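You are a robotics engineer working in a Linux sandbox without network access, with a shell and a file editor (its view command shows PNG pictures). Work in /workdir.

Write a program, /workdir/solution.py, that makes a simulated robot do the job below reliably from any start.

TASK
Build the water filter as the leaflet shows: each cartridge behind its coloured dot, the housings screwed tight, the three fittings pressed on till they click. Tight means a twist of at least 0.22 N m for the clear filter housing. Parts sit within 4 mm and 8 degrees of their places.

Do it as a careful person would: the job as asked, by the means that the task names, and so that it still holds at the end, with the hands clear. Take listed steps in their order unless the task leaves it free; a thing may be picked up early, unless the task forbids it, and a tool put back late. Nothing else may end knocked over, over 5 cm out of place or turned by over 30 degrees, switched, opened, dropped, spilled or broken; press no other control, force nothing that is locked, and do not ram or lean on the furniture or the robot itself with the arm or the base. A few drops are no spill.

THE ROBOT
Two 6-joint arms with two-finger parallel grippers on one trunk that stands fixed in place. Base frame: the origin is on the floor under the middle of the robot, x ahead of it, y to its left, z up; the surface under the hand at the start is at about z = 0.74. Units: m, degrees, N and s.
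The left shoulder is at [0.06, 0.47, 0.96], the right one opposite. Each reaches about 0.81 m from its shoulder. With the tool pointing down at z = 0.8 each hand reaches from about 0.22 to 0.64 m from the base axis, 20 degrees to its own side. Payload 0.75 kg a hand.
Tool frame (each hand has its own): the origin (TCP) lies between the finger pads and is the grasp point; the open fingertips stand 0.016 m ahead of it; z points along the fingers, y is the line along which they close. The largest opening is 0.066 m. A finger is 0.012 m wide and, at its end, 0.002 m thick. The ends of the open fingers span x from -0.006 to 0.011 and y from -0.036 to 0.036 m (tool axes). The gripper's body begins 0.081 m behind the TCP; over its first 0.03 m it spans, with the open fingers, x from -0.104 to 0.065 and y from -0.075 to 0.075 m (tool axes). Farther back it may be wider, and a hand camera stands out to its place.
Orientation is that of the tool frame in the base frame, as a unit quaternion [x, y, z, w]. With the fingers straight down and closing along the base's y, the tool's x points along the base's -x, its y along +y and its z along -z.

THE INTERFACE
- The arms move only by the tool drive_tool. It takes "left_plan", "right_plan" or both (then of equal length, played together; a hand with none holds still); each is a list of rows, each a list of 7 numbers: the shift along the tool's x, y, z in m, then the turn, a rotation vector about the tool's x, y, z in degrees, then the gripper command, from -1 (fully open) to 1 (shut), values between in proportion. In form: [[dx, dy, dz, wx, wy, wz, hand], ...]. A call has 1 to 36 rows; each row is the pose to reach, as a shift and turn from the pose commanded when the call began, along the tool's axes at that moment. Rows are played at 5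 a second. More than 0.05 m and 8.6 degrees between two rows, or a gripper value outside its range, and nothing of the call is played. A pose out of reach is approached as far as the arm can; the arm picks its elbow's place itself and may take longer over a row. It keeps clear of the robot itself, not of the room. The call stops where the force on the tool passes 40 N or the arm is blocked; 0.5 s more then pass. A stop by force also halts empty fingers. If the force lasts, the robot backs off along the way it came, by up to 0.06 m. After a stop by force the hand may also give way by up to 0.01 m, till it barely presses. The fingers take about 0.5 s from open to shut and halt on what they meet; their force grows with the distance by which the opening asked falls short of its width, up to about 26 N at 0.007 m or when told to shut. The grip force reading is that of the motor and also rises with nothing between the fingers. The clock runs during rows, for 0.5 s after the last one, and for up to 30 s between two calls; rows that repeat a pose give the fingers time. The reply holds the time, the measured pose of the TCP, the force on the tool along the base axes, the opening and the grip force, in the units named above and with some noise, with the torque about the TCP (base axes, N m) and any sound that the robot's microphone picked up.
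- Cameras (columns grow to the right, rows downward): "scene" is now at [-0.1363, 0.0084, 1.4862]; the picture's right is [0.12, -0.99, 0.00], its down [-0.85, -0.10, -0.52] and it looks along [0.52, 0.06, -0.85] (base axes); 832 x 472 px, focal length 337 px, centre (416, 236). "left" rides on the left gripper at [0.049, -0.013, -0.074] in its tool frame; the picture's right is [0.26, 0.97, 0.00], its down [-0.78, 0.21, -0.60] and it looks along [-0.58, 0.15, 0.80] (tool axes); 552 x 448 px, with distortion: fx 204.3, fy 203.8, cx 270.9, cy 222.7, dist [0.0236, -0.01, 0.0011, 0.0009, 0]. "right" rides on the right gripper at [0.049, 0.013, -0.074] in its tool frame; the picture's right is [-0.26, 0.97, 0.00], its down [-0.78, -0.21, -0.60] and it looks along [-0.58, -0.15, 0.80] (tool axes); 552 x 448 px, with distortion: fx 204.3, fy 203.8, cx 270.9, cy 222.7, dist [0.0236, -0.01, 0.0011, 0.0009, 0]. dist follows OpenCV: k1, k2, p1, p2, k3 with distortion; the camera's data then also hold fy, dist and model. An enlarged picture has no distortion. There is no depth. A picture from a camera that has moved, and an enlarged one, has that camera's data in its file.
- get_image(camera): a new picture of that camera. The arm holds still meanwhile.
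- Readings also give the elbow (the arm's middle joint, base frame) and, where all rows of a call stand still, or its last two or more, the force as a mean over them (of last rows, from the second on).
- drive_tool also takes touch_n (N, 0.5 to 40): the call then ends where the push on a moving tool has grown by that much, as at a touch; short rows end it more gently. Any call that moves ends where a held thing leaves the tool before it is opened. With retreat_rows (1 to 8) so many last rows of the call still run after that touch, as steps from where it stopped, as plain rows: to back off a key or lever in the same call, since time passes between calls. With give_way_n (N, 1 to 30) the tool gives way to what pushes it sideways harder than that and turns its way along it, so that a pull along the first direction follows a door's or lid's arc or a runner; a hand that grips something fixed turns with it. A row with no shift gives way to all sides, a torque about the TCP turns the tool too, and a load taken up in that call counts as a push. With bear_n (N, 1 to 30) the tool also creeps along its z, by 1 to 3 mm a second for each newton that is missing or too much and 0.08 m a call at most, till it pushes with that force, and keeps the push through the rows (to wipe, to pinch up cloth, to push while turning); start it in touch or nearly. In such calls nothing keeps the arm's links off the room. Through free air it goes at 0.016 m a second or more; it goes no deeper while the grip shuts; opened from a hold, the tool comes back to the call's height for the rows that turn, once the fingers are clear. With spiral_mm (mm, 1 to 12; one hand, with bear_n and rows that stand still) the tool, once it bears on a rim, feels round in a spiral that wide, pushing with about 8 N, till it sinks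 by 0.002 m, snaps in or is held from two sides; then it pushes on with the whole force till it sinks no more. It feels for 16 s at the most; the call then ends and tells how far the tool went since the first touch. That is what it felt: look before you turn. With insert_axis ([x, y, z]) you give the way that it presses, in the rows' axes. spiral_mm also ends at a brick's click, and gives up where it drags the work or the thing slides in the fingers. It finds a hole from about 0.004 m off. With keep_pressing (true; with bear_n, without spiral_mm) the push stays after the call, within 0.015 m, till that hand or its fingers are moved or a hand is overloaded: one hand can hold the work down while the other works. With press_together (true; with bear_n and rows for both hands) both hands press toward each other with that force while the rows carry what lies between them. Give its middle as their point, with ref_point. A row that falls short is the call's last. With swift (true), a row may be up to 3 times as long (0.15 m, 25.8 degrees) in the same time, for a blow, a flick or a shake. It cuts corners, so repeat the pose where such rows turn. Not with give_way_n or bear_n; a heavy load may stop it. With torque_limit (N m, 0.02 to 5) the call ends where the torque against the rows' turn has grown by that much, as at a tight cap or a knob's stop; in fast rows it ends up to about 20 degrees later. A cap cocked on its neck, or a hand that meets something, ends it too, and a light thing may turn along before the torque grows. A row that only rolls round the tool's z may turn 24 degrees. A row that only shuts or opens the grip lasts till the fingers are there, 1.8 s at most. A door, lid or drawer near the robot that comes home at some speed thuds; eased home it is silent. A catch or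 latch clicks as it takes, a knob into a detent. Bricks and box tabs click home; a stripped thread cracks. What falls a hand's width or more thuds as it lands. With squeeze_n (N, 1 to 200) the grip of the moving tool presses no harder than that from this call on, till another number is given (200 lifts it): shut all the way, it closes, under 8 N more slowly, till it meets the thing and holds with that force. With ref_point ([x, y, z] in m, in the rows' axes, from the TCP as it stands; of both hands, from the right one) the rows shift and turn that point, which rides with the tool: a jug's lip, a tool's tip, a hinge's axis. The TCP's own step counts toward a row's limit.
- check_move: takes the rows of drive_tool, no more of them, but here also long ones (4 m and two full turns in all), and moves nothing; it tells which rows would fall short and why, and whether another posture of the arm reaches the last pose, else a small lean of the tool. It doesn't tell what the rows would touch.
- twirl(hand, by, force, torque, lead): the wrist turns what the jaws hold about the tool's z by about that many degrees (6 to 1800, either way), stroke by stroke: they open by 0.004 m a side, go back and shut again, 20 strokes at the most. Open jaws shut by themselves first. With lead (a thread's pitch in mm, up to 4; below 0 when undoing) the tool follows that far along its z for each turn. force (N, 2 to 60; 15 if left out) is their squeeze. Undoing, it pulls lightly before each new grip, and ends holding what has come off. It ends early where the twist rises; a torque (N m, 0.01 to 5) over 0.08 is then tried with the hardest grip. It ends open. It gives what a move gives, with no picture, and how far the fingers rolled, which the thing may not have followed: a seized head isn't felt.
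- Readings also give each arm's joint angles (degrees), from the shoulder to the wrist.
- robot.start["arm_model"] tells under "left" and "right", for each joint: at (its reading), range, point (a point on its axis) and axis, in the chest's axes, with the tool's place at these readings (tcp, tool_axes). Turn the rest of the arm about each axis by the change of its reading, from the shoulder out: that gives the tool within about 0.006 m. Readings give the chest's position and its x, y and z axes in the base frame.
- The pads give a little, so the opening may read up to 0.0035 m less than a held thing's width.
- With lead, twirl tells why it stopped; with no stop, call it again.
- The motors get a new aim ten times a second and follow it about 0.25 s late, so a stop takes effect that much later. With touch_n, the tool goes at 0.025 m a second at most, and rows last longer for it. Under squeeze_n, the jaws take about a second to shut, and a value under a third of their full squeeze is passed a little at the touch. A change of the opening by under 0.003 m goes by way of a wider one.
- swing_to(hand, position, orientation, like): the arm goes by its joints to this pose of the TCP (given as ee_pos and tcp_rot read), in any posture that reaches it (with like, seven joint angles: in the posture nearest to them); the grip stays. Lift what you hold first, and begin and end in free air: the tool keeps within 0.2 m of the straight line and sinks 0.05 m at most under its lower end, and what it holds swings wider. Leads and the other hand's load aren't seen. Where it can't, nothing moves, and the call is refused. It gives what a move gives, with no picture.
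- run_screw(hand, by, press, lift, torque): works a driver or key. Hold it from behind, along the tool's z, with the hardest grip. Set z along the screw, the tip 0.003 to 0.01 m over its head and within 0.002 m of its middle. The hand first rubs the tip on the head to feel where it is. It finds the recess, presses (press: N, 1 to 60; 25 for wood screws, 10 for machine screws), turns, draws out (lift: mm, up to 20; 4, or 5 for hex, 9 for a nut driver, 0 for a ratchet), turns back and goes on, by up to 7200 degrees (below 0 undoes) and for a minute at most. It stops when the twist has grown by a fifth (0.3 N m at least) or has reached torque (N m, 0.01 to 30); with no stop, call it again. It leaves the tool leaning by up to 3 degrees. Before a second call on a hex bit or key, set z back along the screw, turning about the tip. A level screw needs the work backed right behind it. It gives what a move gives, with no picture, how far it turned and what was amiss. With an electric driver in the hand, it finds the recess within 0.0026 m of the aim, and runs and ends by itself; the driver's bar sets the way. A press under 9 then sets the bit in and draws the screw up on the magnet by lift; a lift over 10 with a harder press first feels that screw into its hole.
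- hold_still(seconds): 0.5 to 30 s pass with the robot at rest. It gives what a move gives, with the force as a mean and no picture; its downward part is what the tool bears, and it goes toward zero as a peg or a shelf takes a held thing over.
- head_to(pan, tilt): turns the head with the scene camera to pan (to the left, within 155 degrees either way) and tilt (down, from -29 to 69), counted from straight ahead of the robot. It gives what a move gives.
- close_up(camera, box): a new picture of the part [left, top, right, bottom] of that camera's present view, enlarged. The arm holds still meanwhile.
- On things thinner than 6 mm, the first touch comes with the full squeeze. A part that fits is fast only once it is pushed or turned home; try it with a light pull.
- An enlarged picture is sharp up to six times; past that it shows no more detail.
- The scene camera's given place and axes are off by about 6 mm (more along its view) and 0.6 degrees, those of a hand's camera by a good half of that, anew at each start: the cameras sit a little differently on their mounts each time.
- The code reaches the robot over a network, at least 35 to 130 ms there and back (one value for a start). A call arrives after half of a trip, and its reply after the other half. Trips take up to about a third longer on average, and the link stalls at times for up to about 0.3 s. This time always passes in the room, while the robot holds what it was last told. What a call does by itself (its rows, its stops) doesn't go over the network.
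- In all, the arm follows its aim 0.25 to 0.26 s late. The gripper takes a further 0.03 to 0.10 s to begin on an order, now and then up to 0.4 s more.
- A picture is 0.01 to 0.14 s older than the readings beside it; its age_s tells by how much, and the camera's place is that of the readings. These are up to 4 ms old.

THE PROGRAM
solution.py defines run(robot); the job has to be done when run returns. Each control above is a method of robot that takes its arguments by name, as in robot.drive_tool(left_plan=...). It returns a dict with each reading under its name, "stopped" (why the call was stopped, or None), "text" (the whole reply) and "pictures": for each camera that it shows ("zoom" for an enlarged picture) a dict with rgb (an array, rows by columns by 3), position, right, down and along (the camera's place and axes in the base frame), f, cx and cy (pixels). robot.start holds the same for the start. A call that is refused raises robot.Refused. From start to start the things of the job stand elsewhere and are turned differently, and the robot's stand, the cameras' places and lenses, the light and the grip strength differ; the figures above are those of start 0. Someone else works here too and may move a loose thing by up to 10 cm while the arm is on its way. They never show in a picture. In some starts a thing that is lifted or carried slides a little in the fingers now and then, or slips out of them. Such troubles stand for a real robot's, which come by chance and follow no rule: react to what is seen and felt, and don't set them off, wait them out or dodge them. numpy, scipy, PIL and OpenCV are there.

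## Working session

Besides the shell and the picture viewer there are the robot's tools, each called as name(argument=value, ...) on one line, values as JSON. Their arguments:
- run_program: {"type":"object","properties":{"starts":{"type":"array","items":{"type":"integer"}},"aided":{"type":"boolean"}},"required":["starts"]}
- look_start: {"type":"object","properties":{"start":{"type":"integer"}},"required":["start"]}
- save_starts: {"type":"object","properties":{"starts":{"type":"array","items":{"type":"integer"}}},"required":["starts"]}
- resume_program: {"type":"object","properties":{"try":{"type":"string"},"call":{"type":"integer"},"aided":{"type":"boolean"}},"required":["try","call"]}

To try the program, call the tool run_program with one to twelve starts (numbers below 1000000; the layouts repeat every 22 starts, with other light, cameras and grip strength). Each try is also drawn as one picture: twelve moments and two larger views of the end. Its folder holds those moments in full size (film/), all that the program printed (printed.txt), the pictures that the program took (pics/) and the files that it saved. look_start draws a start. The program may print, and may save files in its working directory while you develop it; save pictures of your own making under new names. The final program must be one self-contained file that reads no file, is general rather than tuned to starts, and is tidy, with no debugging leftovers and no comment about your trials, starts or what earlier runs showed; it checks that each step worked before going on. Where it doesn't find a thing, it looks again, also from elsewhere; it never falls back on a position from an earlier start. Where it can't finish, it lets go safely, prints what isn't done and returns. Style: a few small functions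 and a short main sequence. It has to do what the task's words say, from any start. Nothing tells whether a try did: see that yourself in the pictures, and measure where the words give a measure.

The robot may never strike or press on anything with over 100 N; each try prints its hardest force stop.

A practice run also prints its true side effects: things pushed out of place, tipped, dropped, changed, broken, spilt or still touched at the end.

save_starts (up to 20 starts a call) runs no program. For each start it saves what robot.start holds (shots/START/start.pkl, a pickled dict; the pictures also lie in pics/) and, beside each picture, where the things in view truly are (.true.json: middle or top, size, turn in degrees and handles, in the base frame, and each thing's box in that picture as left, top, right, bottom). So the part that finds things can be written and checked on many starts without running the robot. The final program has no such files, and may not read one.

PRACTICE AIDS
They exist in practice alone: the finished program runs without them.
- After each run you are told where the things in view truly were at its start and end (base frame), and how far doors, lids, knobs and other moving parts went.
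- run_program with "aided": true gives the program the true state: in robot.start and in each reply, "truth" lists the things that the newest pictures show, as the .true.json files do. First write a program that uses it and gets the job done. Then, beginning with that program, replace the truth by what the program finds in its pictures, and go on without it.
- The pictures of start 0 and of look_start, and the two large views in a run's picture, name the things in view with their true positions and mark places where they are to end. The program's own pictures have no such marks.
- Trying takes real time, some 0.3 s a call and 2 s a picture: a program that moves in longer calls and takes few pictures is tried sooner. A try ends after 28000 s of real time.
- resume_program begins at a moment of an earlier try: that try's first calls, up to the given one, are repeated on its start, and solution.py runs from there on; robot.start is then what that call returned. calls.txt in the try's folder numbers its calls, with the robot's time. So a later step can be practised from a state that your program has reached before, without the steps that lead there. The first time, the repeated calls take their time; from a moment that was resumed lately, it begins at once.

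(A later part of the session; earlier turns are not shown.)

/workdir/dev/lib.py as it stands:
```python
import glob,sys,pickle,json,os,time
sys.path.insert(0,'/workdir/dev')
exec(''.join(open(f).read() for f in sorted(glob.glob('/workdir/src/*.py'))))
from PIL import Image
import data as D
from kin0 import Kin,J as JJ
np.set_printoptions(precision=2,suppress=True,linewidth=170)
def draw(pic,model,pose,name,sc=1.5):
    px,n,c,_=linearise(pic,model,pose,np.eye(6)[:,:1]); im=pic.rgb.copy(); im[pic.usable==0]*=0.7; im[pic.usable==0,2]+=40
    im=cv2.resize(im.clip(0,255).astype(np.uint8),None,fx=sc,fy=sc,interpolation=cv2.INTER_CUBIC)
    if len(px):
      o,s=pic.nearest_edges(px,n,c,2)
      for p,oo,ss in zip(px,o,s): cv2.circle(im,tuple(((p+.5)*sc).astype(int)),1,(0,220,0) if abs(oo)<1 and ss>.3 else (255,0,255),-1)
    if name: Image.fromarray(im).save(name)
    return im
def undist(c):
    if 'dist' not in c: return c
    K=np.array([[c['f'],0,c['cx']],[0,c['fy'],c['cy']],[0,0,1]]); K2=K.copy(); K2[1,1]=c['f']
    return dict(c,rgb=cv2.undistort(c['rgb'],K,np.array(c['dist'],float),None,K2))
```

```bash
cd /workdir; cat src/75_survey.py src/80_handle.py src/90_run.py
```

```text
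# ---------------------------------------------------------------- looking about

HAND_VIEWS = [(-0.1, 0.1, 50), (0.0, 0.33, -90), (-0.2, 0.25, 0), (-0.15, 0.08, -20)]


def find_base(bench):
    head, base = bench.head, bench.base
    spots = np.mgrid[0.3:0.8:0.004, -0.35:0.35:0.004, TABLE:1].reshape(3, -1).T
    for pan in (0, 15, -15):
        bench.robot.head_to(pan=pan, tilt=45)
        head.mount(bench.robot.get_image(camera="scene"))
        picture = head.picture(spots)
        for yaw in radians([0, 6, -6, 12, -12]):
            for spot in likely_spots(picture, BASE, spots, 2, yaw):
                base.put(frame(spot, UP * yaw), deviations(15, 3) * UPRIGHT)
                if read_base(bench, head):
                    bench.origin = base.pose() if bench.origin is None else bench.origin
                    return
    raise Setback("the filter base is not to be seen")


def read_base(bench, camera):
    """Look at the base, take the camera's white from it, and read its dots."""
    picture = camera.picture(apply(bench.base.pose(), BASE.hull))
    if not bench.look(camera, bench.base, picture):
        return False
    picture.pose = camera.pose()
    picture.white = camera.white = picture.colour_at(apply(bench.base.pose(), BASE.skin))
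    dots = apply(bench.base.pose(), DOTS)
    seen = ~hidden_by(dots[:, 1], picture.pose[:3, 3], bench.blockers(bench.base))
    bench.dots += np.array([picture.likeness(dots, colour).mean(1) * seen for colour in DOT_COLOURS]).T
    return True


def cartridge_order(bench):
    """The cartridge for each boss, by the dots."""
    orders = sorted(permutations(range(3)), key=lambda order: -bench.dots[range(3), order].sum())
    if bench.dots[range(3), orders[0]].sum() - bench.dots[range(3), orders[1]].sum() < 0.3:
        raise Setback("the coloured dots cannot be read")
    return [CARTRIDGES[k] for k in orders[0]]


def calibrate(bench, arm):
    """Learn where the hand's camera and joints truly are, from the fingers and from the base."""
    side = np.sign(arm.shoulder[1])
    for first, shift, turn, tilt in ((True, (-0.1, 0.08, 0.23), 0, 15), (False, (-0.06, 0.04, 0.22), 30, 30)):
        place = bench.base.pose()[:3, 3] + np.multiply(shift, (1, side, 1))
        bearing = np.arctan2(*(place - arm.shoulder)[1::-1])
        bench.travel(arm, arm.within_reach(tool_pose(place, bearing + radians(turn) * side, radians(tilt))))
        for opening in (0.025, OPEN) if first else ():
            arm.grip(opening)
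            arm.grip(opening)
            edges = finger_edges(arm.width)
            bench.observe(arm.camera, arm.camera.picture(apply(arm.pose(), edges[:, :3]), True), arm, lambda *_: edges)
        read_base(bench, arm.camera)
    bench.park()


def survey(bench, camera):
    """Check the loose parts' places on the table, and look for those that are missing, in this kit's area first."""
    table = bench.spots(0.05, 0)
    picture = camera.picture(np.vstack([table, table + 0.1 * UP]))
    eye = picture.pose[:3, 3]
    for part in [] if camera.arm else bench.loose():
        if not hidden_by(apply(part.pose(), part.shape.skin), eye, bench.blockers(part)).any():
            pose = aligned(picture, part.shape, part.foot(), [yaw_of(part.pose())])
            if judge(picture, part.shape, pose, bench.blockers(part))[0] < 0.8 * part.sureness:
                part.forget()
    for (area, least), shape in product([(THIS_KIT, SURE), (ANYWHERE, 1.2 * SURE)], EASIEST_FIRST):
        if bench.missing(shape):
            spots = bench.spots(0.003, shape.radius - 0.004, area)
            in_view = ~hidden_by(spots + shape.skin[-1, 2] * UP, eye, bench.blockers()) | (shape is RING)
            identify(bench, camera, picture, shape, spots[in_view], least)


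def identify(bench, camera, overview, shape, spots, least):
    """Put missing parts of this shape at the spots where the overview, and then a closer look, surely show them."""
    yaws = radians(np.arange(0, 360, 5)) if shape.tubes else [0]

    def judged(picture, spot):
        return judge(picture, shape, aligned(picture, shape, spot, yaws), bench.blockers())

    hints = [judged(overview, spot) for spot in likely_spots(overview, shape, spots, len(bench.missing(shape)) + 3)]
    for hint, pose in sorted(hints, key=lambda pair: -pair[0]):
        spot, missing = pose[:3, 3], bench.missing(shape)
        if missing and hint > 0.7 * least * bench.doubt(spot) and gap_to_cylinders(spot, bench.cylinders()) > shape.radius - 0.005:
            sureness, pose = judged(camera.picture(np.vstack([apply(frame(spot, UP * yaw), shape.hull) for yaw in yaws])), spot)
            if sureness > least * bench.doubt(spot):
                missing[0].put(pose, shape.leeway((4, 4, 0), 0, 6))
                missing[0].sureness = hint


def find(bench, shape):
    """The loose parts of this shape, looked for from the head and, if need be, from the hands."""
    def found():
        return [part for part in bench.known() if part.shape is shape and not part.seated]

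    def complete():
        return found() and all(part.anchor is not None for part in bench.parts if part.shape.height > 0.05)

    bench.park()
    survey(bench, bench.head)
    for arm in bench.arms:
        side = np.sign(arm.shoulder[1])
        for x, y, azimuth in HAND_VIEWS:
            if not complete():
                view = tool_pose(apply(bench.origin, (x, y * side, 0.26)), radians(azimuth) * side, 0)
                bench.travel(arm, arm.within_reach(view))
                bench.look(arm.camera, bench.base)
                survey(bench, arm.camera)
        bench.park()
    if not found():
        raise Setback(f"no {shape.name} is to be seen")
    return found()


# ---------------------------------------------------------------- handling parts

TIGHT, PITCH = 0.3, 0.002
ON_THREAD, SCREWED_HOME = 0.0395, 0.034
AWKWARD = 14
HOME = 0.0035
ASIDE = [np.array([np.cos(2.4 * k), np.sin(2.4 * k), 0]) * 0.0009 * (k > 1) for k in range(8)]
MOST_SLIDE = radians(12)


def seat_pose(seat):
    return (seat.host.pose() if seat.host else np.eye(4)) @ frame(seat.at, UP * (seat.yaw or 0))


def plan(bench, parts, seat):
    """The next move toward filling the seat: straight there, to a spot to be gripped anew, or a neighbour out of the way."""
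    goal, own = seat_pose(seat), own_costs(seat.shape)
    sources = {part: bench.station_costs(part, part.foot(), 0.05) for part in parts}
    target = bench.station_costs(parts[0], goal[:3, 3], seat.clearance + 0.02)

    def last_leg(pose, source):
        turn = None if seat.yaw is None else yaw_of(goal) - yaw_of(pose)
        return cheapest(carry_costs(source, own, yaw_of(pose), target), bench.arms, turn)

    moves = [Move(*last_leg(part.pose(), sources[part]), part, seat) for part in parts]
    part = min(parts, key=lambda part: (sources[part] + TILTS[:, None]).min())
    if min(move.cost for move in moves) > AWKWARD:
        moves += stopovers(bench, part, lambda pose, stop: last_leg(pose, stop)[0] + 4)
    if min(move.cost for move in moves) > 2 * AWKWARD:
        moves = clearings(bench, part, part.foot() if sources[part].min() >= target.min() else goal[:3, 3]) or moves
    move = min(moves, key=lambda move: move.cost)
    if not np.isfinite(move.cost):
        raise Setback(f"no way is found to carry the {seat.shape.name}")
    return move


def stopovers(bench, part, cost_after):
    """The moves that put the part down elsewhere on the table."""
    moves, yaw = [], yaw_of(part.pose())
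    source, own = bench.station_costs(part, part.foot(), 0.05), own_costs(part.shape)
    for spot in free_spots(bench, part) if np.isfinite(source).any() else ():
        stop = bench.station_costs(part, spot, 0.05)
        costs = carry_costs(source, own, yaw, stop)
        for turn in AZIMUTHS[::2] if part.shape.tubes else [None]:
            cost, grasp = cheapest(costs, bench.arms, turn)
            pose = frame(spot, UP * (yaw + grasp.turn))
            if np.isfinite(cost) and bench.gap(apply(raised(pose, 0.02), part.shape.hull), [part]).min() > 0.015:
                moves.append(Move(cost + cost_after(pose, stop), grasp, part, Seat(part.shape, None, spot, yaw_of(pose))))
    return moves


def clearings(bench, part, place):
    """The moves that take the most hindering neighbour away from a place, and not next to other things."""
    others = [other for other in bench.loose() if other is not part]
    for neighbour in sorted(others, key=lambda other: norm((other.foot() - place)[:2]) - other.shape.height)[:3]:
        shunned = [place] * 5 + [thing.foot() for thing in bench.known() if thing is not neighbour]
        moves = stopovers(bench, neighbour, lambda pose, _: 12 * np.exp(-norm((shunned - pose[:3, 3])[:, :2], axis=1) / 0.06).sum())
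        if moves:
            return moves


def free_spots(bench, part):
    """The roomiest places to put a part down."""
    spots = bench.spots(0.01, part.shape.radius + 0.015, WELL_WITHIN, [part])
    return peaks(spots, bench.gap(spots + UP * 0.005, [part]) + bench.gap(spots + UP * 0.09, [part]), 0.045, 20, 0)


def pick(bench, part, grasp):
    arm, shape = grasp.arm, part.shape
    aside = grasp.azimuth - AZIMUTHS[steps_of(yaw_of(part.pose()))]
    back = way_back(tool_pose(0, grasp.azimuth, grasp.tilt), shape)

    def above(height):
        return grasp_poses(part.foot() + back * height, shape, [yaw_of(part.pose()) + aside], [grasp.tilt])[0, 0]

    top, flat = shape.height - shape.grip_height, shape.height < 0.015
    arm.opening = opening_for(shape)
    bench.travel(arm, above(top + 0.045))
    for height, tolerance in ((min(top + 0.012, 0.03), 0.003), (0.004 * flat, 0.0012)):
        if not bench.look_for(arm.camera, part, shape.leeway((2, 2, 0), 0, 6), shape.leeway((6, 6, 0), 0, 10)):
            bench.refute(part)
            raise Setback(f"the {shape.name} is not where it was")
        arm.lower(above(height), PINCH, tolerance, back)
    if flat:
        arm.bear(1)
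    arm.grip(0)
    nudge = shape.leeway((1.5, 1.5, 0.3), 0.7, 3)
    if abs(arm.width + 0.001 - shape.grip_width) > 0.003 or not bench.look_for(arm.camera, part, nudge, 3 * nudge):
        raise Setback(f"the {shape.name} is not in the fingers")
    part.hand_to(arm)
    arm.lift(0.02, 0.01)


def check_hold(bench, part, picture=None):
    """See how the part lies in the fingers now, as it may have slid."""
    arm, slide = part.carrier, part.shape.leeway((1, 1, 1), 1.5, 1.5)
    if arm.width < part.shape.grip_width - 0.006 or not bench.look_for(arm.camera, part, slide, 4 * slide, 8 * slide, picture=picture):
        raise Setback(f"the {part.shape.name} has slipped")


def look_at_seat(bench, part, seat, scope):
    """In one picture, see the held part and what lies within the scope's points."""
    camera = part.carrier.camera
    picture = camera.picture(np.vstack([apply(part.pose(), part.shape.hull), scope]))
    check_hold(bench, part, picture)
    if norm(difference(part.local(), part.anchor)[3:]) > MOST_SLIDE:
        raise Setback(f"the {part.shape.name} has turned in the fingers")
    if seat.host is not bench.base:
        bench.look_for(camera, seat.host, seat.host.shape.leeway((0.2, 0.2, 0), 0.3, 0), picture=picture)
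    return bench.look_for(camera, bench.base, *BASE_SHIFTS, picture=picture)


def press_in(arm, seat, short):
    """Press the held part in, as gently as it needs; short() tells how far it has to go."""
    if seat.shape.name in STUBS:
        return arm.bear(12, spiral_mm=4) or short() < HOME and arm.bear(24)
    arm.bear(2 if seat.shape is RING else 3, 16)
    if seat.shape is RING and HOME < short() < seat.entry - 0.005:
        arm.bear(3, 12)
    if seat.shape is not RING and short() > HOME:
        arm.bear(6, spiral_mm=4)
    return short() < HOME


def insert(bench, part, seat, yaw, aside):
    """Bring the held part over its seat, or a little aside, and press it in; tells whether it went home."""
    arm, local = part.carrier, frame(seat.at, UP * yaw)

    def above(height):
        return frame(UP * height + aside) @ seat.host.pose() @ local @ inv(part.local())

    bench.travel(arm, above(seat.clearance + 0.022))
    if not look_at_seat(bench, part, seat, apply(bench.base.pose(), BASE.hull)):
        raise Setback("the filter base is not where it was")
    if seat.clearance > 0.1:
        arm.lower(above(seat.clearance + 0.006), part.local()[:3, 3], 0.002)
        arm.lower(above(seat.clearance - 0.03))
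    arm.lower(above(seat.entry + 0.009), part.local()[:3, 3])
    look_at_seat(bench, part, seat, apply(seat.host.pose() @ local, part.shape.hull))
    arm.lower(above(seat.entry + 0.0035), part.local()[:3, 3], 0.0006 if seat.shape is RING else 0.001)
    return press_in(arm, seat, lambda: abs(part.pose() - seat.host.pose() @ local)[2, 3])


def let_go(arm, part, carrier):
    arm.grip(opening_for(part.shape))
    part.hand_to(carrier)
    arm.lift(part.shape.height - part.shape.grip_height + 0.02, 0.008, way_back(arm.pose(), part.shape))


def set_down(bench, part, pose):
    arm = part.carrier
    bench.travel(arm, raised(pose, 0.03) @ inv(part.local()))
    check_hold(bench, part)
    arm.lower(raised(pose, 0.005) @ inv(part.local()), part.local()[:3, 3], 0.003)
    arm.bear(2)
    foot, yaw = part.pose()[:3, 3], yaw_of(part.pose())
    let_go(arm, part, None)
    part.put(frame((*foot[:2], TABLE), UP * yaw), part.shape.leeway((3, 3, 0), 0, 4))


def mount(bench, part, grasp, seat):
    """Put the held part on its seat, let go, and see that it sits there."""
    arm, yaw = grasp.arm, yaw_of(part.pose()) + grasp.turn - yaw_of(seat.host.pose()) if seat.yaw is None else seat.yaw
    if not any(insert(bench, part, seat, yaw, aside) for aside in ASIDE[:8 if seat.shape is RING else 3]):
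        raise Setback(f"the {part.shape.name} does not go home")
    let_go(arm, part, seat.host)
    place, play = frame(seat.at, UP * yaw), part.shape.leeway((0.7, 0.7, 1), 1, 6)
    part.put(place, 0 * play, seat.host)
    bench.look_for(arm.camera, bench.base, 2 * BASE_SHIFTS[0], BASE_SHIFTS[1])
    if not bench.look_for(arm.camera, part, play, 4 * play):
        bench.park()
        if not bench.look(bench.head, part):
            part.forget()
            raise Setback(f"the {part.shape.name} is not on its seat")
    miss = difference(part.local(), place)
    if norm(miss[:3]) > 0.004 or norm(miss[3:]) > radians(6):
        raise Setback(f"the {part.shape.name} does not sit right")
    part.put(place, part.shape.leeway((0.4, 0.4, 0.4), 0.4, 0), seat.host)
    part.seated = True


def plan_strokes(bench, housing):
    """The arm, the tilt and the azimuths, clockwise from above, of the best strokes round a housing."""
    costs, options = bench.station_costs(housing, housing.foot(), 0.02) + TILTS[:, None] / 0.3, []
    for count in range(3, 11):
        window = np.array([np.roll(costs, k, 2) for k in range(count + 1)])
        cost, grasp = cheapest((window.mean(0) + 40 / count)[..., None], bench.arms)
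        options.append((cost, grasp.arm, grasp.tilt, grasp.azimuth - AZIMUTHS[:count + 1]))
    cost, *best = min(options, key=lambda option: option[0])
    if not np.isfinite(cost):
        raise Setback("there is no room to turn the housing")
    return best


def stroke(arm, axis, angle):
    """Grip, turn clockwise about the upright axis till the twist is tight, and open; tells the turn and the stop."""
    arm.grip(0)
    start = arm.pose()
    turns = np.linspace(0, -angle, int(angle / radians(5)) + 1)[1:]
    stopped = arm.follow([frame(axis, UP * turn) @ frame(-axis) @ start for turn in turns], 0.04, torque_limit=TIGHT)
    turned = wrapped(yaw_of(start) - yaw_of(arm.pose()))
    arm.grip(OPEN)
    return turned, stopped


def screw(bench, housing):
    arm, tilt, azimuths = plan_strokes(bench, housing)

    def grips(height):
        return raised(grasp_poses(housing.foot(), HOUSING, azimuths, [tilt])[0], height)

    arm.opening = OPEN
    bench.park()
    bench.travel(arm, grips(0.04)[0])
    stalls = 0
    for _ in range(60):
        bench.base.loosen(deviations(1, 0.4) * UPRIGHT)
        bench.look(arm.camera, housing)
        arm.lower(grips(0)[0], PINCH, 0.002)
        turned, stopped = stroke(arm, housing.foot(), azimuths[0] - azimuths[-1])
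        housing.anchor[2, 3] = max(housing.anchor[2, 3] - PITCH * turned / (2 * np.pi), SCREWED_HOME)
        arm.follow(grips(0.022)[max(steps_of(turned + 0.2) - 1, 0)::-1], 0.04)
        stalls = stalls + 1 if stopped and turned < radians(15) else 0
        if stalls == 2:
            bench.look_for(arm.camera, housing, HOUSING.leeway((0, 0, 2), 0, 0))
            if housing.local()[2, 3] < SCREWED_HOME + 0.0025:
                return
    raise Setback("the housing does not come tight")


# ---------------------------------------------------------------- the job

TRIES = 10


def put_aside(bench, part, rank):
    """Put a held part down on the table, at the handiest place or the next handiest."""
    places = np.array([frame(spot, UP * yaw) for spot in free_spots(bench, part) for yaw in AZIMUTHS])
    costs = bench.tool_costs(part.carrier, part, places @ inv(part.local()), 0.05) + 10 * norm(places[:, :3, 3] - part.foot(), axis=1)
    costs += [crowding(bench.gap(apply(raised(place, 0.02), part.shape.hull), [part]).min()) for place in places]
    set_down(bench, part, places[np.argsort(costs)[5 * rank]])


def recover(bench):
    """After a setback: put down what is held, and take the hands clear."""
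    for arm, attempt in product(bench.arms, range(3)):
        try:
            for part in bench.held(arm):
                if arm.width < part.shape.grip_width - 0.006:
                    part.forget()
                elif attempt < 2:
                    put_aside(bench, part, attempt)
                else:
                    part.forget()
                    for _ in range(3):
                        arm.bear(2, 25)
            if arm.opening < OPEN:
                arm.grip(OPEN)
            bench.park([arm])
        except Setback as trouble:
            print("setback:", trouble)


def install(bench, seat):
    """Get a part of the seat's shape onto the seat, in several tries if need be."""
    for _ in range(TRIES):
        try:
            move = plan(bench, find(bench, seat.shape), seat)
            pick(bench, move.part, move.grasp)
            if move.seat is seat:
                mount(bench, move.part, move.grasp, seat)
                return move.part
            set_down(bench, move.part, seat_pose(move.seat))
        except Setback as trouble:
            print("setback:", trouble)
            recover(bench)
            bench.base.loosen(BASE_SHIFTS[1])
            if not read_base(bench, bench.head):
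                find_base(bench)
    raise Setback(f"the {seat.shape.name} is not in place")


def build(bench):
    base, bosses = bench.base, [1, 0, 2]
    for k in bosses:
        install(bench, Seat(RING, base, (*BOSSES[k], 0.028), None, 0.015, 0.027))
    order = cartridge_order(bench)
    cartridges = [install(bench, Seat(order[k], base, (*BOSSES[k], 0.0435), None, 0.0115, 0.012)) for k in bosses]
    for cartridge in cartridges:
        install(bench, Seat(CAP, cartridge, (0, 0, 0.0943), None, 0.006, 0.006))
    for k in bosses:
        screw(bench, install(bench, Seat(HOUSING, base, (*BOSSES[k], ON_THREAD), None, 0.0035, 0.111)))
    for shape, yaw in ((ELBOW, np.pi / 2), (KNOB, None), (SPOUT, -np.pi / 2)):
        install(bench, Seat(shape, base, (*STUBS[shape.name], 0.028), yaw, 0.012, 0.012))


def run(robot):
    bench = Bench(robot)
    try:
        bench.park()
        find_base(bench)
        for arm in bench.arms:
            calibrate(bench, arm)
        build(bench)
        print("The water filter is built.")
    except Setback as trouble:
        print("Not done:", trouble)
    recover(bench)
```

```bash
cd /workdir; cat dev/h.py; cat dev/ins.py; cat dev/ed.py; cat dev/none.py dev/watch.py; cat dev/mocks.sh; cat dev/t6.py; ls dev
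```

```text
# ---- experiment helpers
import pickle, time
from PIL import Image
np.set_printoptions(precision=2, suppress=True, linewidth=170)
def mm(v): return np.round(np.array(v) * ([1000] * 3 + [57.3] * 3)[:len(v)], 1)
def draw(pic, model, pose, name):
    px, n, c, _ = linearise(pic, model, pose, np.eye(6)[:, :1]); im = pic.rgb.copy(); im[pic.usable == 0] *= 0.8; im[pic.usable == 0, 2] += 30
    im = im.clip(0, 255).astype(np.uint8)
    if len(px):
        o, s = pic.nearest_edges(px, n, c, 2)
        for p, oo, ss in zip(px, o, s): cv2.circle(im, tuple(np.round(p).astype(int).tolist()), 1, (0, 220, 0) if abs(oo) < 1 and ss > .3 else (255, 0, 255), -1)
    Image.fromarray(im).save(name, quality=88)
def extra(r): return [l[:250] for l in r['text'].split('\n') if not l.startswith(('clock', 'left_', 'right_', 'chest', 'head pan', 'left joints', 'right joints', 'truth'))]
import traceback, base64, zlib
FILE = []; FITS = []; MOVES = []; N = [0, 0, 0]; LAST = {}
def log(*a):
    if not FILE: FILE.append(open('log.txt', 'w'))
    print('#%d' % N[1], *a, file=FILE[0], flush=True)
def brief(a, tag=''):
    r = a.reply; log(tag, 't%.0f' % r['clock'], mm(a.pose()[:3, 3]), 'F', r[a.side + '_force'], 'M', r[a.side + '_moment'], 'w', a.width, extra(r))
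class Spy:
    def __init__(s, robot): s.robot = robot; s.start = robot.start; s.Refused = robot.Refused
    def __getattr__(s, name):
        def call(**kw):
            if N[1] > CAP_CALLS: raise KeyboardInterrupt
            N[1] += 1; r = getattr(s.robot, name)(**kw); LAST['r'] = r
            if kw.get('camera') == 'scene' and 'truth' in r: LAST['truth'] = r['truth']
            e = [l for l in extra(r) if not l.startswith('stops so far')]
            if e and name not in ('close_up', 'get_image'): log('   ', name, [l.replace('; the commanded pose is now the measured one', ' C=M').replace('approached as far as the arm can', '').replace('it sank and bears again, or is held from two sides', 'sank')[:150] for l in e])
            return r
        return call
_fit = fit
def fit(picture, model, pose, spread):
    f = _fit(picture, model, pose, spread); LAST['f'] = f, spread; return f
_observe = Bench.observe
def observe(self, camera, picture, body, model):
    before = body.pose(); ok = _observe(self, camera, picture, body, model); f, spread = LAST['f']; N[0] += 1
    name = body.shape.name if hasattr(body, 'shape') else 'fingers'
    draw(picture, model, f.pose, 'fit%03d_%s.jpg' % (N[0], name.replace(' ', '_')))
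    FITS.append(dict(n=N[0], call=N[1], name=name, cam=picture.pose, f=picture.focal, c=picture.centre, usable=np.packbits(picture.usable), prior=before, pose=f.pose, spread=spread, q=f.quality, count=f.count, camera=camera.name, hand=camera.arm.pose() if camera.arm else None))
    log('  fit%d' % N[0], camera.name, name, 'OK' if ok else 'BAD', 'q%.2f' % f.quality, 'n%d' % f.count, 'chi%.1f' % norm(f.unknowns), mm(difference(f.pose, before)))
    return ok
Bench.observe = observe
_lower = Arm.lower
def lower(self, pose, point=PINCH, tolerance=0.015, back=UP):
    n = N[1]; _lower(self, pose, point, tolerance, back); miss = apply(self.pose(), point) - apply(pose, point)
    MOVES.append(dict(call=N[1], n=N[1] - n, miss=miss, tol=tolerance, angles=self.angles))
    if N[1] - n > 8: log('  lower x%d' % (N[1] - n), mm(miss), np.degrees(self.angles).round())
Arm.lower = lower
def dump(): pickle.dump((FITS, MOVES), open('log.pkl', 'wb'))
def truth_text(T, names, every=False): return [(t['name'][:5], *t['centre'], t['yaw'], t['tilt']) for t in T if any(n in t['name'] for n in names) and (every or t['foot_top_z'][0] > 0.745 or t['tilt'] or 'base' in t['name'])]
def show(robot, *names):
    if 'truth' in LAST: log('  truth', truth_text(robot.get_image(camera='scene')['truth'], names))
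def hook(name, before=None, after=None, owner=None):
    old = getattr(owner, name) if owner else globals()[name]
    def new(*a, **k):
        if before: before(*a)
        r = old(*a, **k)
        if after: after(r, *a)
        return r
    setattr(owner, name, new) if owner else globals().__setitem__(name, new)
def print(*a, **k):
    import builtins; builtins.print(*a, **k)
    if 'file' not in k: log('PRINT', *a)
def logged(name):
    old = globals()[name]
    def new(*a):
        t = time.time(); r = old(*a); LAST[name] = r, time.time() - t; return r
    globals()[name] = new
_cheapest = cheapest
def plan_after(r, b, parts, seat):
    cost, g, part, goal = r; c = b.station_costs(part, part.foot(), 0.05)[b.arms.index(g.arm), steps_of(g.tilt * 2), steps_of(g.azimuth)]
    log('PLAN', part.shape.name, 'direct' if goal is seat else 'RELAY %s' % mm(goal.at), g.arm.side, np.degrees(g[1:]).round(), mm(part.foot()), 'pick cost %.1f of %.1f' % (c, cost))
hook('plan', after=plan_after)
hook('pick', after=lambda r, b, p, g: log('in hand', mm(apply(p.local(), (0, 0, p.shape.grip_height))), g.arm.width))
def bear_before(a, force, *r):
    for p in LAST['b'].held(a): log('  bear', force, 'foot in base', mm(apply(inv(LAST['b'].base.pose()), p.pose()[:3, 3])), 'tool yaw %.0f' % np.degrees(yaw_of(inv(LAST['b'].base.pose()) @ a.pose())), 'slid', mm(difference(p.local(), p.anchor)))
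def bear_after(r, a, force, *x):
    for p in LAST['b'].held(a): log('  sunk', mm(apply(inv(LAST['b'].base.pose()), p.pose()[:3, 3])), a.force, a.width)
hook('bear', bear_before, bear_after, Arm)
hook('put', before=lambda p, anchor, spread, carrier=None: carrier and log('  sits', mm(difference(p.local(), anchor))), owner=Thing)
hook('forget', before=lambda p: log('FORGET', p.shape.name, mm(p.pose()[:3, 3])), owner=Thing)
hook('judge', after=lambda r, pic, sh, pose, bl: (r[0] < 0.32 or pic.focal > 1100) and log('  judge', sh.name, '%.2f' % r[0], mm(r[1][:2, 3]), '%.0f' % np.degrees(yaw_of(r[1])), 'f%d' % pic.focal))
hook('plan_strokes', after=lambda r, b, h: log('STROKES', r[0].side, np.degrees(r[1]).round(), np.degrees(r[2][[0, -1]]).round()))
def stroke_after(r, a, axis, angle):
    LAST['turn'] = LAST.get('turn', 0) + np.degrees(r[0]); T = truth_text(a.robot.get_image(camera='scene')['truth'], ['housing', 'base']) if 'truth' in LAST and WATCH else ''
    log('  stroke %.0f sum %.0f' % (np.degrees(r[0]), LAST['turn']), bool(r[1]), T and [t[1:] for t in T if t[0] == 'water' or norm(np.array(t[1:3]) - axis[:2]) < .03])
hook('stroke', after=stroke_after)
hook('cartridge_order', before=lambda b: log('DOTS', *b.dots))
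CAP_CALLS = 1350; TRIES = 5; WATCH = False; STATE = None; DONE = []
def save_state(b):
    things = [b.base] + b.parts; owners = things + b.arms
    start = dict(b.start0, pictures={k: dict(v, rgb=np.zeros(v['rgb'].shape, np.uint8)) for k, v in b.start0['pictures'].items()}, truth=None)
    s = dict(start=start, mean=b.belief.mean, cov=b.belief.covariance, done=list(DONE), origin=b.origin, dots=b.dots, call=N[1],
             things=[(t.anchor, owners.index(t.carrier) if t.carrier else None, t.seated, t.sureness) for t in things], arms=[(a.lead, a.opening, a.command) for a in b.arms],
             cams=[(c.given, c.white, dict(c.lens, rgb=np.zeros(c.lens['rgb'].shape, np.uint8))) for c in [b.head] + [a.camera for a in b.arms]])
    open('state%02d_call%d.txt' % (len(DONE), N[1]), 'w').write('STATE = %r\n' % base64.b64encode(zlib.compress(pickle.dumps(s))))
def restore(robot):
    s = pickle.loads(zlib.decompress(base64.b64decode(STATE))); now = robot.start; robot.start = s['start']; b = Bench(robot); things = [b.base] + b.parts; owners = things + b.arms
    for a, v in zip(b.arms, s['arms']): a.read(now); a.lead, a.opening, a.command = v
    b.belief.mean, b.belief.covariance, b.origin, b.dots = s['mean'], s['cov'], s['origin'], s['dots']
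    for t, (anchor, k, seated, sure) in zip(things, s['things']): t.anchor, t.carrier, t.seated, t.sureness = anchor, None if k is None else owners[k], seated, sure
    for c, v in zip([b.head] + [a.camera for a in b.arms], s['cams']): c.given, c.white, c.lens = v
    LAST['skip'] = s['done']; N[1] = s['call']; return b
def step(name):
    old = globals()[name]
    def new(b, what):
        if len(DONE) < len(LAST.get('skip', [])): DONE.append(LAST['skip'][len(DONE)]); return DONE[-1] is not None and b.parts[DONE[-1]]
        if len(DONE) >= STOP: raise Setback('dev stop')
        save_state(b); LAST['turn'] = 0; log('STEP', len(DONE), name, what.shape.name, 'real %.0f s' % (time.time() - LAST['t0']))
        try: r = old(b, what)
        except Setback as e:
            if what.shape.name.endswith(('cartridge', 'housing')) and name == 'install': raise
            print('DEV SKIP', e); recover(b); r = None
        DONE.append(r and b.parts.index(r)); dump(); show(b.robot, what.shape.name, 'base'); return r
    globals()[name] = new
STOP = 99; step('install'); step('screw')
def init_after(r, b, robot): LAST['b'] = b; b.start0 = robot.start
hook('__init__', after=init_after, owner=Bench)
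_run = run
def run(robot):
    LAST['t0'] = time.time()
    try:
        if STATE:
            b = restore(Spy(robot))
            try: build(b)
            except Setback as e: print('Not done:', e)
            recover(b)
        else: _run(Spy(robot))
    except KeyboardInterrupt: log('PRINT call cap')
    except Exception: log(traceback.format_exc()); raise
    finally: dump(); log('END real %.0f s' % (time.time() - LAST['t0']), 'began %.0f' % (LAST['t0'] % 100000), 'cpu %.0f' % time.process_time())
# compact insertion statistics from logs: python3 dev/ins.py runs/X ...
import sys,re
v=lambda s:' '.join('%g'%float(x) for x in re.findall(r'-?\d+\.?\d*(?:e-?\d+)?',s))
for d in sys.argv[1:]:
    out=[];cur=''
    for l in open(d+'/log.txt'):
        l=l.rstrip(); n=l.split()[0] if l else ''
        if ' PLAN ' in l:
            out.append(cur); m=re.search(r'PLAN (.*?) (direct|RELAY.*?\]) (\w+) \[(.*?)\]',l); cur='%s %s%s %s %s'%(n,m[1][:5],'' if m[2]=='direct' else '>',m[3][0],v(m[4]))
        elif ' bear ' in l and 'foot' in l:
            x=v(l).split(); cur+='\n   %s b%s at %s y%s'%(n,x[1],' '.join(x[2:5]),x[5])+(' slid %s'%' '.join(x[6:]) if max(abs(float(k)) for k in x[6:])>1.5 else '')
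        elif 'first touch' in l and ' at ' in cur: cur+=' went '+' '.join('%g'%round(float(x)*1000,1) for x in re.search(r'touch: \[(.*?)\]',l)[1].split(','))+(' snap' if 'snap' in l else '')+('' if 'sank' in l else ' NOSINK')
        elif ' sunk ' in l: cur+=' to '+v(l.split('[')[1].split(']')[0])+' F '+v(l.split('[')[2].split(']')[0])
        elif ' sits ' in l: cur+=' sits '+v(l.split('[')[1])
        elif 'PRINT' in l: cur+=' !!'+n+l.split('PRINT')[1].replace(' setback: the','')
    print(d); print('\n'.join(out[1:]+[cur]))
def sub(f,a,b):
    f=__import__('glob').glob('/workdir/src/%s*.py'%f)[0] if f.isdigit() else f
    s=open(f).read(); assert s.count(a)==1,(f,a,s.count(a)); open(f,'w').write(s.replace(a,b))
def between(f,a,b,new):
    f=__import__('glob').glob('/workdir/src/%s*.py'%f)[0] if f.isdigit() else f
    s=open(f).read(); i=s.index(a); j=s.index(b,i) if b else len(s); open(f,'w').write(s[:i]+new+s[j:])

WATCH = True
#!/bin/bash
# dev/mocks.sh starts... : planner summary on the mock
printf '%s\n' "$@" | xargs -P2 -I{} sh -c 'OMP_NUM_THREADS=1 python3 dev/mock.py {} fast > /tmp/mock{}.out 2>&1'
for s in "$@"; do echo "$s: $(grep -E 'PLAN|PRINT|Error' /tmp/mock$s/log.txt | sed -E 's/^#[0-9]+ //; s/PLAN (....)[a-z ]* direct (.)[a-z]* \[ *([0-9]+)\. +([0-9]+)\..* of ([0-9]+).*/\1:\2\3,\4=\5/; s/PLAN (....)[a-z ]* RELAY.*\] (l|r)(eft|ight) .* of ([0-9]+).*/\1>\2\4/' | tr '\n' ' ')"; done
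# offline survey test on scene data
exec(open('dev/sv.py').read())
import sys
class Cam:
    arm=None
    def __init__(s,P,C,white): s.P=[Picture(p,C,white) for p in P]; s.n=0; s.white=white
    def picture(s,points):
        s.n+=1
        if np.ptp(points[:,1])>.3: return s.P[1]
        def inside(p): px=p.project(points); return min((px.min(0)).min(), (np.array(p.rgb.shape[1::-1])-px.max(0)).min())
        best=max(s.P[2:],key=inside); return best if inside(best)>-10 else s.P[1]
class R: pass
J=[]; _judge=judge
def judge(p,sh,spot,bl): r=_judge(p,sh,spot,bl); J.append((sh,*r)); return r
good={};bad={}
for run in RUNS:
    P,C,parts=scene(run); B=[T for s,T in parts if s is BASE][0]; pic=Picture(P[1],C); J.clear()
    R.start=pickle.load(open('shots/0/start.pkl','rb')); b=Bench(R); b.base.put(B,deviations(1,1)); b.origin=B
    cam=Cam(P,C,pic.colour_at(apply(B,BASE.skin))); t=time.time(); survey(b,cam); t=time.time()-t
    err=lambda sh,T: min([(norm((T-U)[:3,3])*1000,abs(np.degrees(wrapped(yaw_of(T)-yaw_of(U))))*bool(sh.tubes)) for s,U in parts if s is sh] or [(999,0)])
    for sh in EASIEST_FIRST:
        good.setdefault(sh.name,[]).extend(max([q for s,q,T in J if s is sh and norm((T-U)[:3,3])<.006]+[0]) for s,U in parts if s is sh)
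        bad.setdefault(sh.name,[]).append(max([q for s,q,T in J if s is sh and err(sh,T)[0]>8]+[0]))
    finds=[(p.shape,p.pose()) for p in b.known()[1:]]
    print(run[-2:],'%.1fs'%t,cam.n,len(finds),[(sh.name,*np.round(err(sh,T)).tolist()) for sh,T in finds if err(sh,T)[0]>4 or err(sh,T)[1]>8],'missing',[p.shape.name for p in b.parts if p.anchor is None])
print([p.focal for p in cam.P])
for n in good: print('%16s'%n,np.sort(good[n])[:5],'med %.2f'%np.median(good[n]),'false',np.sort(bad[n])[::-1][:4])
an1.py
ba1.py
ba2.py
ba3.py
data.py
e1.py
e10.py
e11.py
e2.py
e3.py
e4.py
e5.py
e6.py
e7.py
e8.py
e9.py
ed.py
err.pkl
err.py
err2.py
fing.py
h.py
h_old.py
ins.py
kin0.py
leaf.py
lib.py
m.py
mock.py
mocks.sh
mounts.pkl
none.py
pf.py
src_old
sv.py
t1.py
t10.py
t11.py
t12.py
t13.py
t2.py
t3.py
t4.py
t5.py
t6.py
t7.py
t8.py
t9.py
vis0.py
vis1.py
watch.py
xlib.py
```

```bash
cd /workdir; cat dev/mock.py; cat dev/pf.py; ls runs | tail -30
```

```text
# smoke test of solution.py on a kinematic stand-in: python3 dev/mock.py START
import pickle,json,sys,os,copy
G={}; exec(compile(open('/workdir/solution.py').read(),'solution.py','exec'),G); globals().update({k:v for k,v in G.items() if not k.startswith('__')})
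st=int(sys.argv[1]); os.makedirs('/tmp/mock%d'%st,exist_ok=True); os.chdir('/tmp/mock%d'%st)
class Mock:
    class Refused(Exception): pass
    def __init__(s):
        s.start=pickle.load(open(f'/workdir/shots/{st}/start.pkl','rb')); s.things=json.load(open(f'/workdir/shots/{st}/pics/000_scene.true.json'))['things']
        s.r={k:v for k,v in s.start.items()}; s.r['text']=''; s.T={h:frame(s.r[h+'_ee_pos'],Rotation.from_quat(s.r[h+'_tcp_rot']).as_rotvec()) for h in('left','right')}; s.held=0.03
    def out(s):
        for h,T in s.T.items(): s.r[h+'_ee_pos']=T[:3,3].tolist(); s.r[h+'_tcp_rot']=Rotation.from_matrix(T[:3,:3]).as_quat().tolist()
        return dict(s.r)
    def drive_tool(s,**k):
        json.dumps(k)
        for h in s.T:
            rows=k.get(h+'_plan')
            if rows:
                assert len(rows)<=36; P=[np.eye(4)]+[frame(r[:3],np.radians(r[3:6])) for r in rows]
                for a,b in zip(P,P[1:]): d=difference(b,a); assert norm(d[:3])<.05 and norm(d[3:])<.15,d
                s.T[h]=s.T[h]@P[-1]; s.r[h+'_gripper_width']=max((1-rows[-1][6])*.033,s.held)
        return s.out()
    def swing_to(s,hand,position,orientation,like): s.T[hand]=frame(position,Rotation.from_quat(orientation).as_rotvec()); s.r[hand+'_joint angles']=like; return s.out()
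    def close_up(s,camera,box): return {'text':'','pictures':{'zoom':s.start['pictures'][camera]}}
    def __getattr__(s,n): return lambda **k:(json.dumps(k),s.out())[1]
m=Mock()
def fakefit(picture,model,pose,spread):
    linearise(picture,model,pose,spread); f=Fit(pose,np.zeros(6),np.eye(6)*.1,.5,.5); G.get('LAST',{})['f']=f,spread; return f
G['fit']=fakefit; G['draw']=lambda *a:None

_pick=pick
def pick(b,part,g): m.held=part.shape.grip_width-.001; return _pick(b,part,g)
G['pick']=pick
def truth_parts(T):
    for t in T:
        for sh in EASIEST_FIRST+[BASE]:
            if sh.name in t['name']:
                yaw=radians(t['yaw']+{ELBOW:180,BASE:90}.get(sh,0)); off={'elbow':.0077,'spout':.0225}.get(sh.name,0)
                yield sh,frame((t['centre'][0]-off*np.cos(yaw),t['centre'][1]-off*np.sin(yaw),TABLE),UP*yaw)
import glob
f=glob.glob(f'/workdir/runs/018_start{st+22}/truth.pkl'); TP=list(truth_parts(pickle.load(open(f[0],'rb')) if f else m.things))
def fb(b):
    for sh,T in TP:
        t=b.base if sh is BASE else [p for p in b.parts if p.shape is sh and p.anchor is None][0]; t.put(T,deviations(1,1))
    b.origin=b.base.pose(); b.dots=np.eye(3)*9
G['find_base']=fb; G['survey']=lambda *a:None; G['read_base']=lambda *a:True
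_bear=Arm.bear
def bear(a,force,*r,**k):
    _bear(a,force,*r,**k); h=G['LAST']['b'].held(a); dz=(G['LAST'].get('z') or TABLE)-h[0].pose()[2,3] if h else -.004
    m.T[a.side]=raised(m.T[a.side],dz); a.read(m.out()); a.command=a.reading; return True
Arm.bear=bear
_insert=insert
def insert(b,p,seat,yaw,aside): G['LAST']['z']=seat_pose(seat)[2,3]; r=_insert(b,p,seat,yaw,aside); G['LAST']['z']=None; return r
G['insert']=insert
G['stroke']=lambda arm,axis,angle:(20,True) if G['LAST'].update(k=G['LAST'].get('k',0)+1) or G['LAST']['k']%3==1 else (0.1,True)
if len(sys.argv)>2: Bench.look=lambda *a:True; G['save_state']=lambda b:None
run(m)
exec(open('dev/sv.py').read())
INDEX={}
def picfile(run,f):
    if run not in INDEX:
        P=[(int(os.path.basename(j).split('_')[0]),j[:-5]+'.png',json.load(open(j))) for j in glob.glob(run+'/pics/*_zoom.json')]; D={}
        for n,p,d in P: D.setdefault(round(d['f']),[]).append((n,p,d))
        same=lambda f:[(n,p) for k in (-1,0,1) for n,p,d in D.get(round(f['f'])+k,[]) if abs(d['f']-f['f'])<.06 and abs(d['cx']-f['c'][0])<.06 and abs(d['cy']-f['c'][1])<.06 and norm(np.array(d['position'])-f['cam'][:3,3])<.06]
        U=np.array([(g['call'],same(g)[0][0]-g['call']) for g in fitlist(run) if len(same(g))==1]); INDEX[run]=same,U
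    same,U=INDEX[run]; want=f['call']+U[np.abs(U[:,0]-f['call']-.4).argmin(),1]
    c=[(abs(n-want),p) for n,p in same(f)]
    return min(c)[1] if c else None
def picof(run,f):
    p=picfile(run,f)
    if p is None: return None
    pic=Picture(loadpic(p),f['cam']); pic.usable=np.unpackbits(f['usable'])[:pic.usable.size].reshape(pic.usable.shape); return pic
def fitlist(run): return pickle.load(open(run+'/log.pkl','rb'))[0]
def fits(pattern,name,keep=lambda f:True,most=999):
    L=[(run,f) for run in sorted(glob.glob(pattern)) for f in fitlist(run) if name in f['name'] and keep(f)]
    L=[(picof(run,f),f) for run,f in L[::len(L)//most+1]]; return [v for v in L if v[0]]
def crop(pic,sh,T,size=330):
    im=draw(pic,visible_edges(pic,sh,[]),T,None,2); px=(pic.project(apply(T,sh.hull))*2).clip(0,np.array(im.shape[1::-1])); c=(px.min(0)+px.max(0))/2; w=np.ptp(px,axis=0).max()*1.1
    return cv2.resize(cv2.getRectSubPix(im,(int(w),int(w)),tuple(c.tolist())),(size,size),interpolation=cv2.INTER_AREA)
def sheet(ims,cols=5,name='/tmp/a.jpg'):
    ims=ims+[0*ims[0]]*(-len(ims)%cols); Image.fromarray(np.vstack([np.hstack(ims[k:k+cols]) for k in range(0,len(ims),cols)])).save(name,quality=90)
018_start29
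018_start30
018_start31
018_start32
018_start39
019_start49
019_start54
020_start7
021_start7
022_start2
022_start7
023_start11
023_start16
023_start17
023_start3
023_start5
023_start9
024_start0
024_start1
024_start11
024_start12
024_start16
024_start3
024_start4
024_start9
025_start0
025_start11
025_start16
025_start3
025_start9
```

```bash
cd /workdir; python3 dev/ins.py runs/025_start*; cat dev/sv.py | head -40
```

```text
runs/025_start0
#92 ring l 15 30 290
   #115 b2 at 22.5 -0.1 46.8 y-40 to 23.1 -0.7 28.3 F -0.8 0.9 6.2 sits 0.6 0.1 0.6 -0 -0.2 -0.1 sits 0.2 -0 -1.1 0.1 -0.1 -0
#125 ring l 0 320 250
   #149 b2 at 21.7 83.4 47.4 y-150 to 21.6 83.6 29.6 F -1.7 1.8 5.6 sits -0.7 -0.7 1.8 -0.2 0.1 0.1 sits -0.3 -0.8 -1 -0.1 -0.2 0
#159 ring l 40 60 240
   #182 b2 at 22.6 -83.1 47.3 y-61 to 22.2 -83.5 39.7 F -0.6 1.4 2.8 !!#187 ring has turned in the fingers
   #192 b2 at -141.3 162.2 6.2 y20 slid -0.8 -0.9 -0.1 -11.9 6.6 0 to -141.8 162.5 0.9 F -1.5 1.2 3.1
#200 ring l 30 70 240 !!#216 call cap
runs/025_start11
#115 ring r 10 60 350
   #138 b2 at 21.6 0.3 46 y48 to 22.7 1.1 30.5 F -0.5 -0.7 4.9 sits 1 0.9 2.8 0.4 -0.2 0.2 sits 0.1 0.6 -0.7 -0.1 0.3 -0
#148 ring r 25 150 260
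   #173 b2 at 21.5 83.2 46.7 y48 to 22.4 84.1 32 F 0.7 0.2 4.1
   #174 b3 at 22.4 84.1 32 y48 to 22.4 84 31.9 F -0.4 -1 6
   #192 b2 at 21.7 83.7 47.2 y48 to 22.3 83.9 31.8 F -1.8 -1.5 3.7
   #193 b3 at 22.3 83.9 31.8 y48 to 22.3 83.9 31.8 F -2.5 -2.2 4.8
   #208 b2 at 22.1 82.2 46.5 y48 to 22.3 83.1 31.5 F -0.2 -1.1 4
   #209 b3 at 22.3 83.1 31.5 y48 to 22.2 83.1 31.5 F 0.7 -0.4 5.2 sits 1.3 2.5 4 0.1 0.3 -0.1 sits 0.2 -0.1 -1 0.2 0.1 0 !!#216 call cap
runs/025_start16
#76 ring l 25 50 260
   #103 b2 at 21.5 -0.3 47.6 y-51 slid -0.1 -0.1 -0.2 0.8 -1.9 -0 to 22.3 -0.7 30.7 F -4.5 2.9 3.7 sits 5.2 -0.5 2.8 0.4 -0.3 -0.2 sits 0 -0.9 -1.7 0.2 -0.4 -0
#113 ring l 10 300 20
   #136 b2 at 21.7 82.8 46.5 y-40 to 22.9 81.8 28.3 F -3.2 3 5.8 sits 2.1 -0.5 0.6 -0.3 -0.1 0 sits -0.2 -0.3 -0.6 -0.2 -0.1 0
#146 ring l 40 310 350
   #178 b2 at 21.3 -82.9 44.7 y-61 to 23 -84.2 28.7 F 4.7 -4.2 3.1 sits 0 -1.6 0.5 -0.1 0 -0.1 sits 0.2 -0.1 -1 -0.3 0.1 0 !!#184 Not done: dev stop
runs/025_start3
#75 ring r 20 340 50
   #106 b2 at 21.8 0.8 46.1 y32 to 21.9 0.2 33.9 F -1.7 -1.3 0.1
   #107 b3 at 21.9 0.2 33.9 y32 to 21.9 0.3 32.8 F -0.6 -0.7 2.5 !!#112 ring has slipped
#118 ring r 25 70 340
   #141 b2 at 22.3 -0.5 46.5 y51 to 22.7 0.7 34.7 F -3 -2.6 3.8
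   #142 b3 at 22.7 0.7 34.7 y51 to 22.8 0.8 34.7 F -3.5 -1.8 4.2
   #154 b2 at 22.4 0.1 46.9 y51 to 23.4 0.5 42.9 F 0 -0.5 4
   #165 b2 at 22.1 -1.5 47 y52 slid 0 -0 -0.1 -1.7 0.9 -0 to 22.2 -1.2 42.4 F -1.8 -0.9 2.9
   #184 b2 at 22.3 0.6 45.9 y52 slid 0 -0 -0.1 -1.8 1 -0.1 to 22.7 0.7 42.6 F -0.1 -0.3 2.6
   #203 b2 at 22.5 -1 47.1 y51 slid -0.1 -0.3 -0 -5.2 2.7 -0.1 to 23.1 -0.4 45.6 F 1.1 0.2 3.8
   #215 b2 at 22.7 -0.7 47.1 y51 slid -0.1 -0.4 -0 -5.8 3 -0.1 to 22.8 -0.4 42.8 F -1.3 -1.6 2.8 !!#216 call cap
runs/025_start9
#76 ring r 30 120 290
   #96 b2 at 22.4 -0.2 47 y48 slid 0.4 -0.6 -5 -1.4 -0.5 0.1 to 22.7 0.6 27.6 F -0.4 -0.3 4.1 sits 0.1 -1.7 -1.6 -0.1 -0.1 0.3 sits 0.2 1.2 -0.3 0.1 0.2 0
#107 ring l 30 40 280
   #133 b2 at 22.3 82.7 45.9 y-42 to 22.6 82.6 38 F -1 0.4 2.7
   #134 b3 at 22.6 82.6 38 y-42 to 22.2 82.9 35.3 F -4.1 4.2 5.7 !!#139 ring has turned in the fingers
   #145 b2 at -105.3 182 6 y39 slid -0.4 -0.2 -0.5 -9.5 13.6 0.3 to -105.4 182.5 1.2 F -5.6 5.6 8.6
#153 ring l 25 30 290
   #185 b2 at 21.8 83.4 46.6 y-44 to 22.3 82.9 37.3 F -2.5 2.2 3.3
   #186 b3 at 22.3 82.9 37.3 y-44 to 22.3 82.9 35.6 F -3.4 2.7 3.7 !!#191 ring has turned in the fingers !!#196 hand met something on its way down
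#202 ring l 35 70 290 !!#216 call cap
exec(open('dev/lib.py').read())
def loadpic(f):
    d=json.load(open(f[:-4]+'.json')); d['rgb']=np.array(Image.open(f).convert('RGB')); return d
def truth_parts(T):
    out=[]
    for t in T:
        for sh in [RING,CAP,HOUSING,*CARTRIDGES,ELBOW,KNOB,SPOUT,BASE]:
            if sh.name in t['name'] and t['centre'][0]>0:
                yaw=radians(t['yaw']+{ELBOW:180,BASE:90}.get(sh,0)); off={'elbow':.0077,'spout':.0225}.get(sh.name,0)
                out.append((sh,frame((t['centre'][0]-off*np.cos(yaw),t['centre'][1]-off*np.sin(yaw),TABLE),UP*yaw)))
    return out
def scene(run):
    """pictures of an 018 run with the camera calibrated on the true poses"""
    P=[loadpic(f) for f in sorted(glob.glob(run+'/pics/01*_zoom.png'))]; parts=truth_parts(pickle.load(open(run+'/truth.pkl','rb')))
    cache=run+'/cam.npy'
    if not os.path.exists(cache):
        class R: start={'pictures':{'scene':P[0]}}
        B=Belief(); cam=Camera(R,B,'scene',deviations(np.array([5,5,9]),0.6))
        for k,shapes in ((0,[BASE]),(1,[RING,CAP,KNOB,CARTRIDGES[2]])):
            for sh,T in parts:
                if sh in shapes:
                    th=Thing(B,sh); th.put(T,deviations(np.array([.4,.4,.01]),np.array([.01,.01,.4]))); pic=Picture(P[k],cam.pose())
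                    spread,gain=B.spread(lambda x: pic.pose@inv(cam.pose(x))@th.pose(x),deviations(.25,.12))
                    f=fit(pic,lambda eye,pose: sh.edges(eye,0.003),th.pose(),spread)
                    if f.quality>.25: B.learn(gain,f)
        np.save(cache,cam.pose())
    return P,np.load(cache),parts
RUNS=sorted(glob.glob('runs/018_start*'))
```

```bash
cd /workdir; grep -n -B3 -A6 "left the tool" runs/025_start3/log.txt runs/025_start9/log.txt | cut -c1-260 | head -60
```

```text
runs/025_start3/log.txt-62-#107   sunk [21.9  0.2 33.9] [-1.7 -1.3  0.1] 0.0553
runs/025_start3/log.txt-63-#107   bear 3 foot in base [21.9  0.2 33.9] tool yaw 32 slid [-0.2  0.  -0.  -0.  -0.1  0. ]
runs/025_start3/log.txt-64-#108   sunk [21.9  0.3 32.8] [-0.6 -0.7  2.5] 0.0553
runs/025_start3/log.txt:65:#109     drive_tool ['stopped in row 4 (right hand): the held thing left the tool C=M']
runs/025_start3/log.txt-66-#112 PRINT setback: the ring has slipped
runs/025_start3/log.txt-67-#112 FORGET ring [ 602.3 -133.   816.3]
runs/025_start3/log.txt-68-#117   fit17 scene base OK q0.43 n514 chi0.3 [-1.  -0.3 -0.1  0.   0.  -0. ]
runs/025_start3/log.txt-69-#118   judge end piece 0.32 [465.7 -34.5] -0 f754
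runs/025_start3/log.txt-70-#118   judge end piece 0.00 [566.7 138. ] -0 f754
runs/025_start3/log.txt-71-#118   judge end piece 0.00 [565.3 138. ] -0 f754
--
runs/025_start9/log.txt-107-#191   fit38 left ring OK q0.55 n167 chi3.0 [-0.4 -0.3 -0.1 -9.4 16.3 -0. ]
runs/025_start9/log.txt-108-#191 PRINT setback: the ring has turned in the fingers
runs/025_start9/log.txt-109-#195   fit39 left ring OK q0.64 n315 chi0.7 [-0.7 -0.4 -0.  -0.   0.3  0. ]
runs/025_start9/log.txt:110:#196     drive_tool ['stopped in row 4 (left hand): the held thing left the tool C=M']
runs/025_start9/log.txt-111-#196 PRINT setback: the hand met something on its way down
runs/025_start9/log.txt-112-#196 FORGET ring [440.8 138.8 744.9]
runs/025_start9/log.txt-113-#201   fit40 scene base OK q0.34 n699 chi2.0 [-5.2  3.4  0.1 -0.  -0.1  2.4]
runs/025_start9/log.txt-114-#202   judge elbow 0.32 [ 411.7 -302. ] -96 f754
runs/025_start9/log.txt-115-#202   judge knob 0.31 [ 469.1 -350.2] -0 f754
runs/025_start9/log.txt-116-#202 PLAN ring direct left [ 35.  70. 290.] [359.1 230.7 740. ] pick cost 2.3 of 7.2
```

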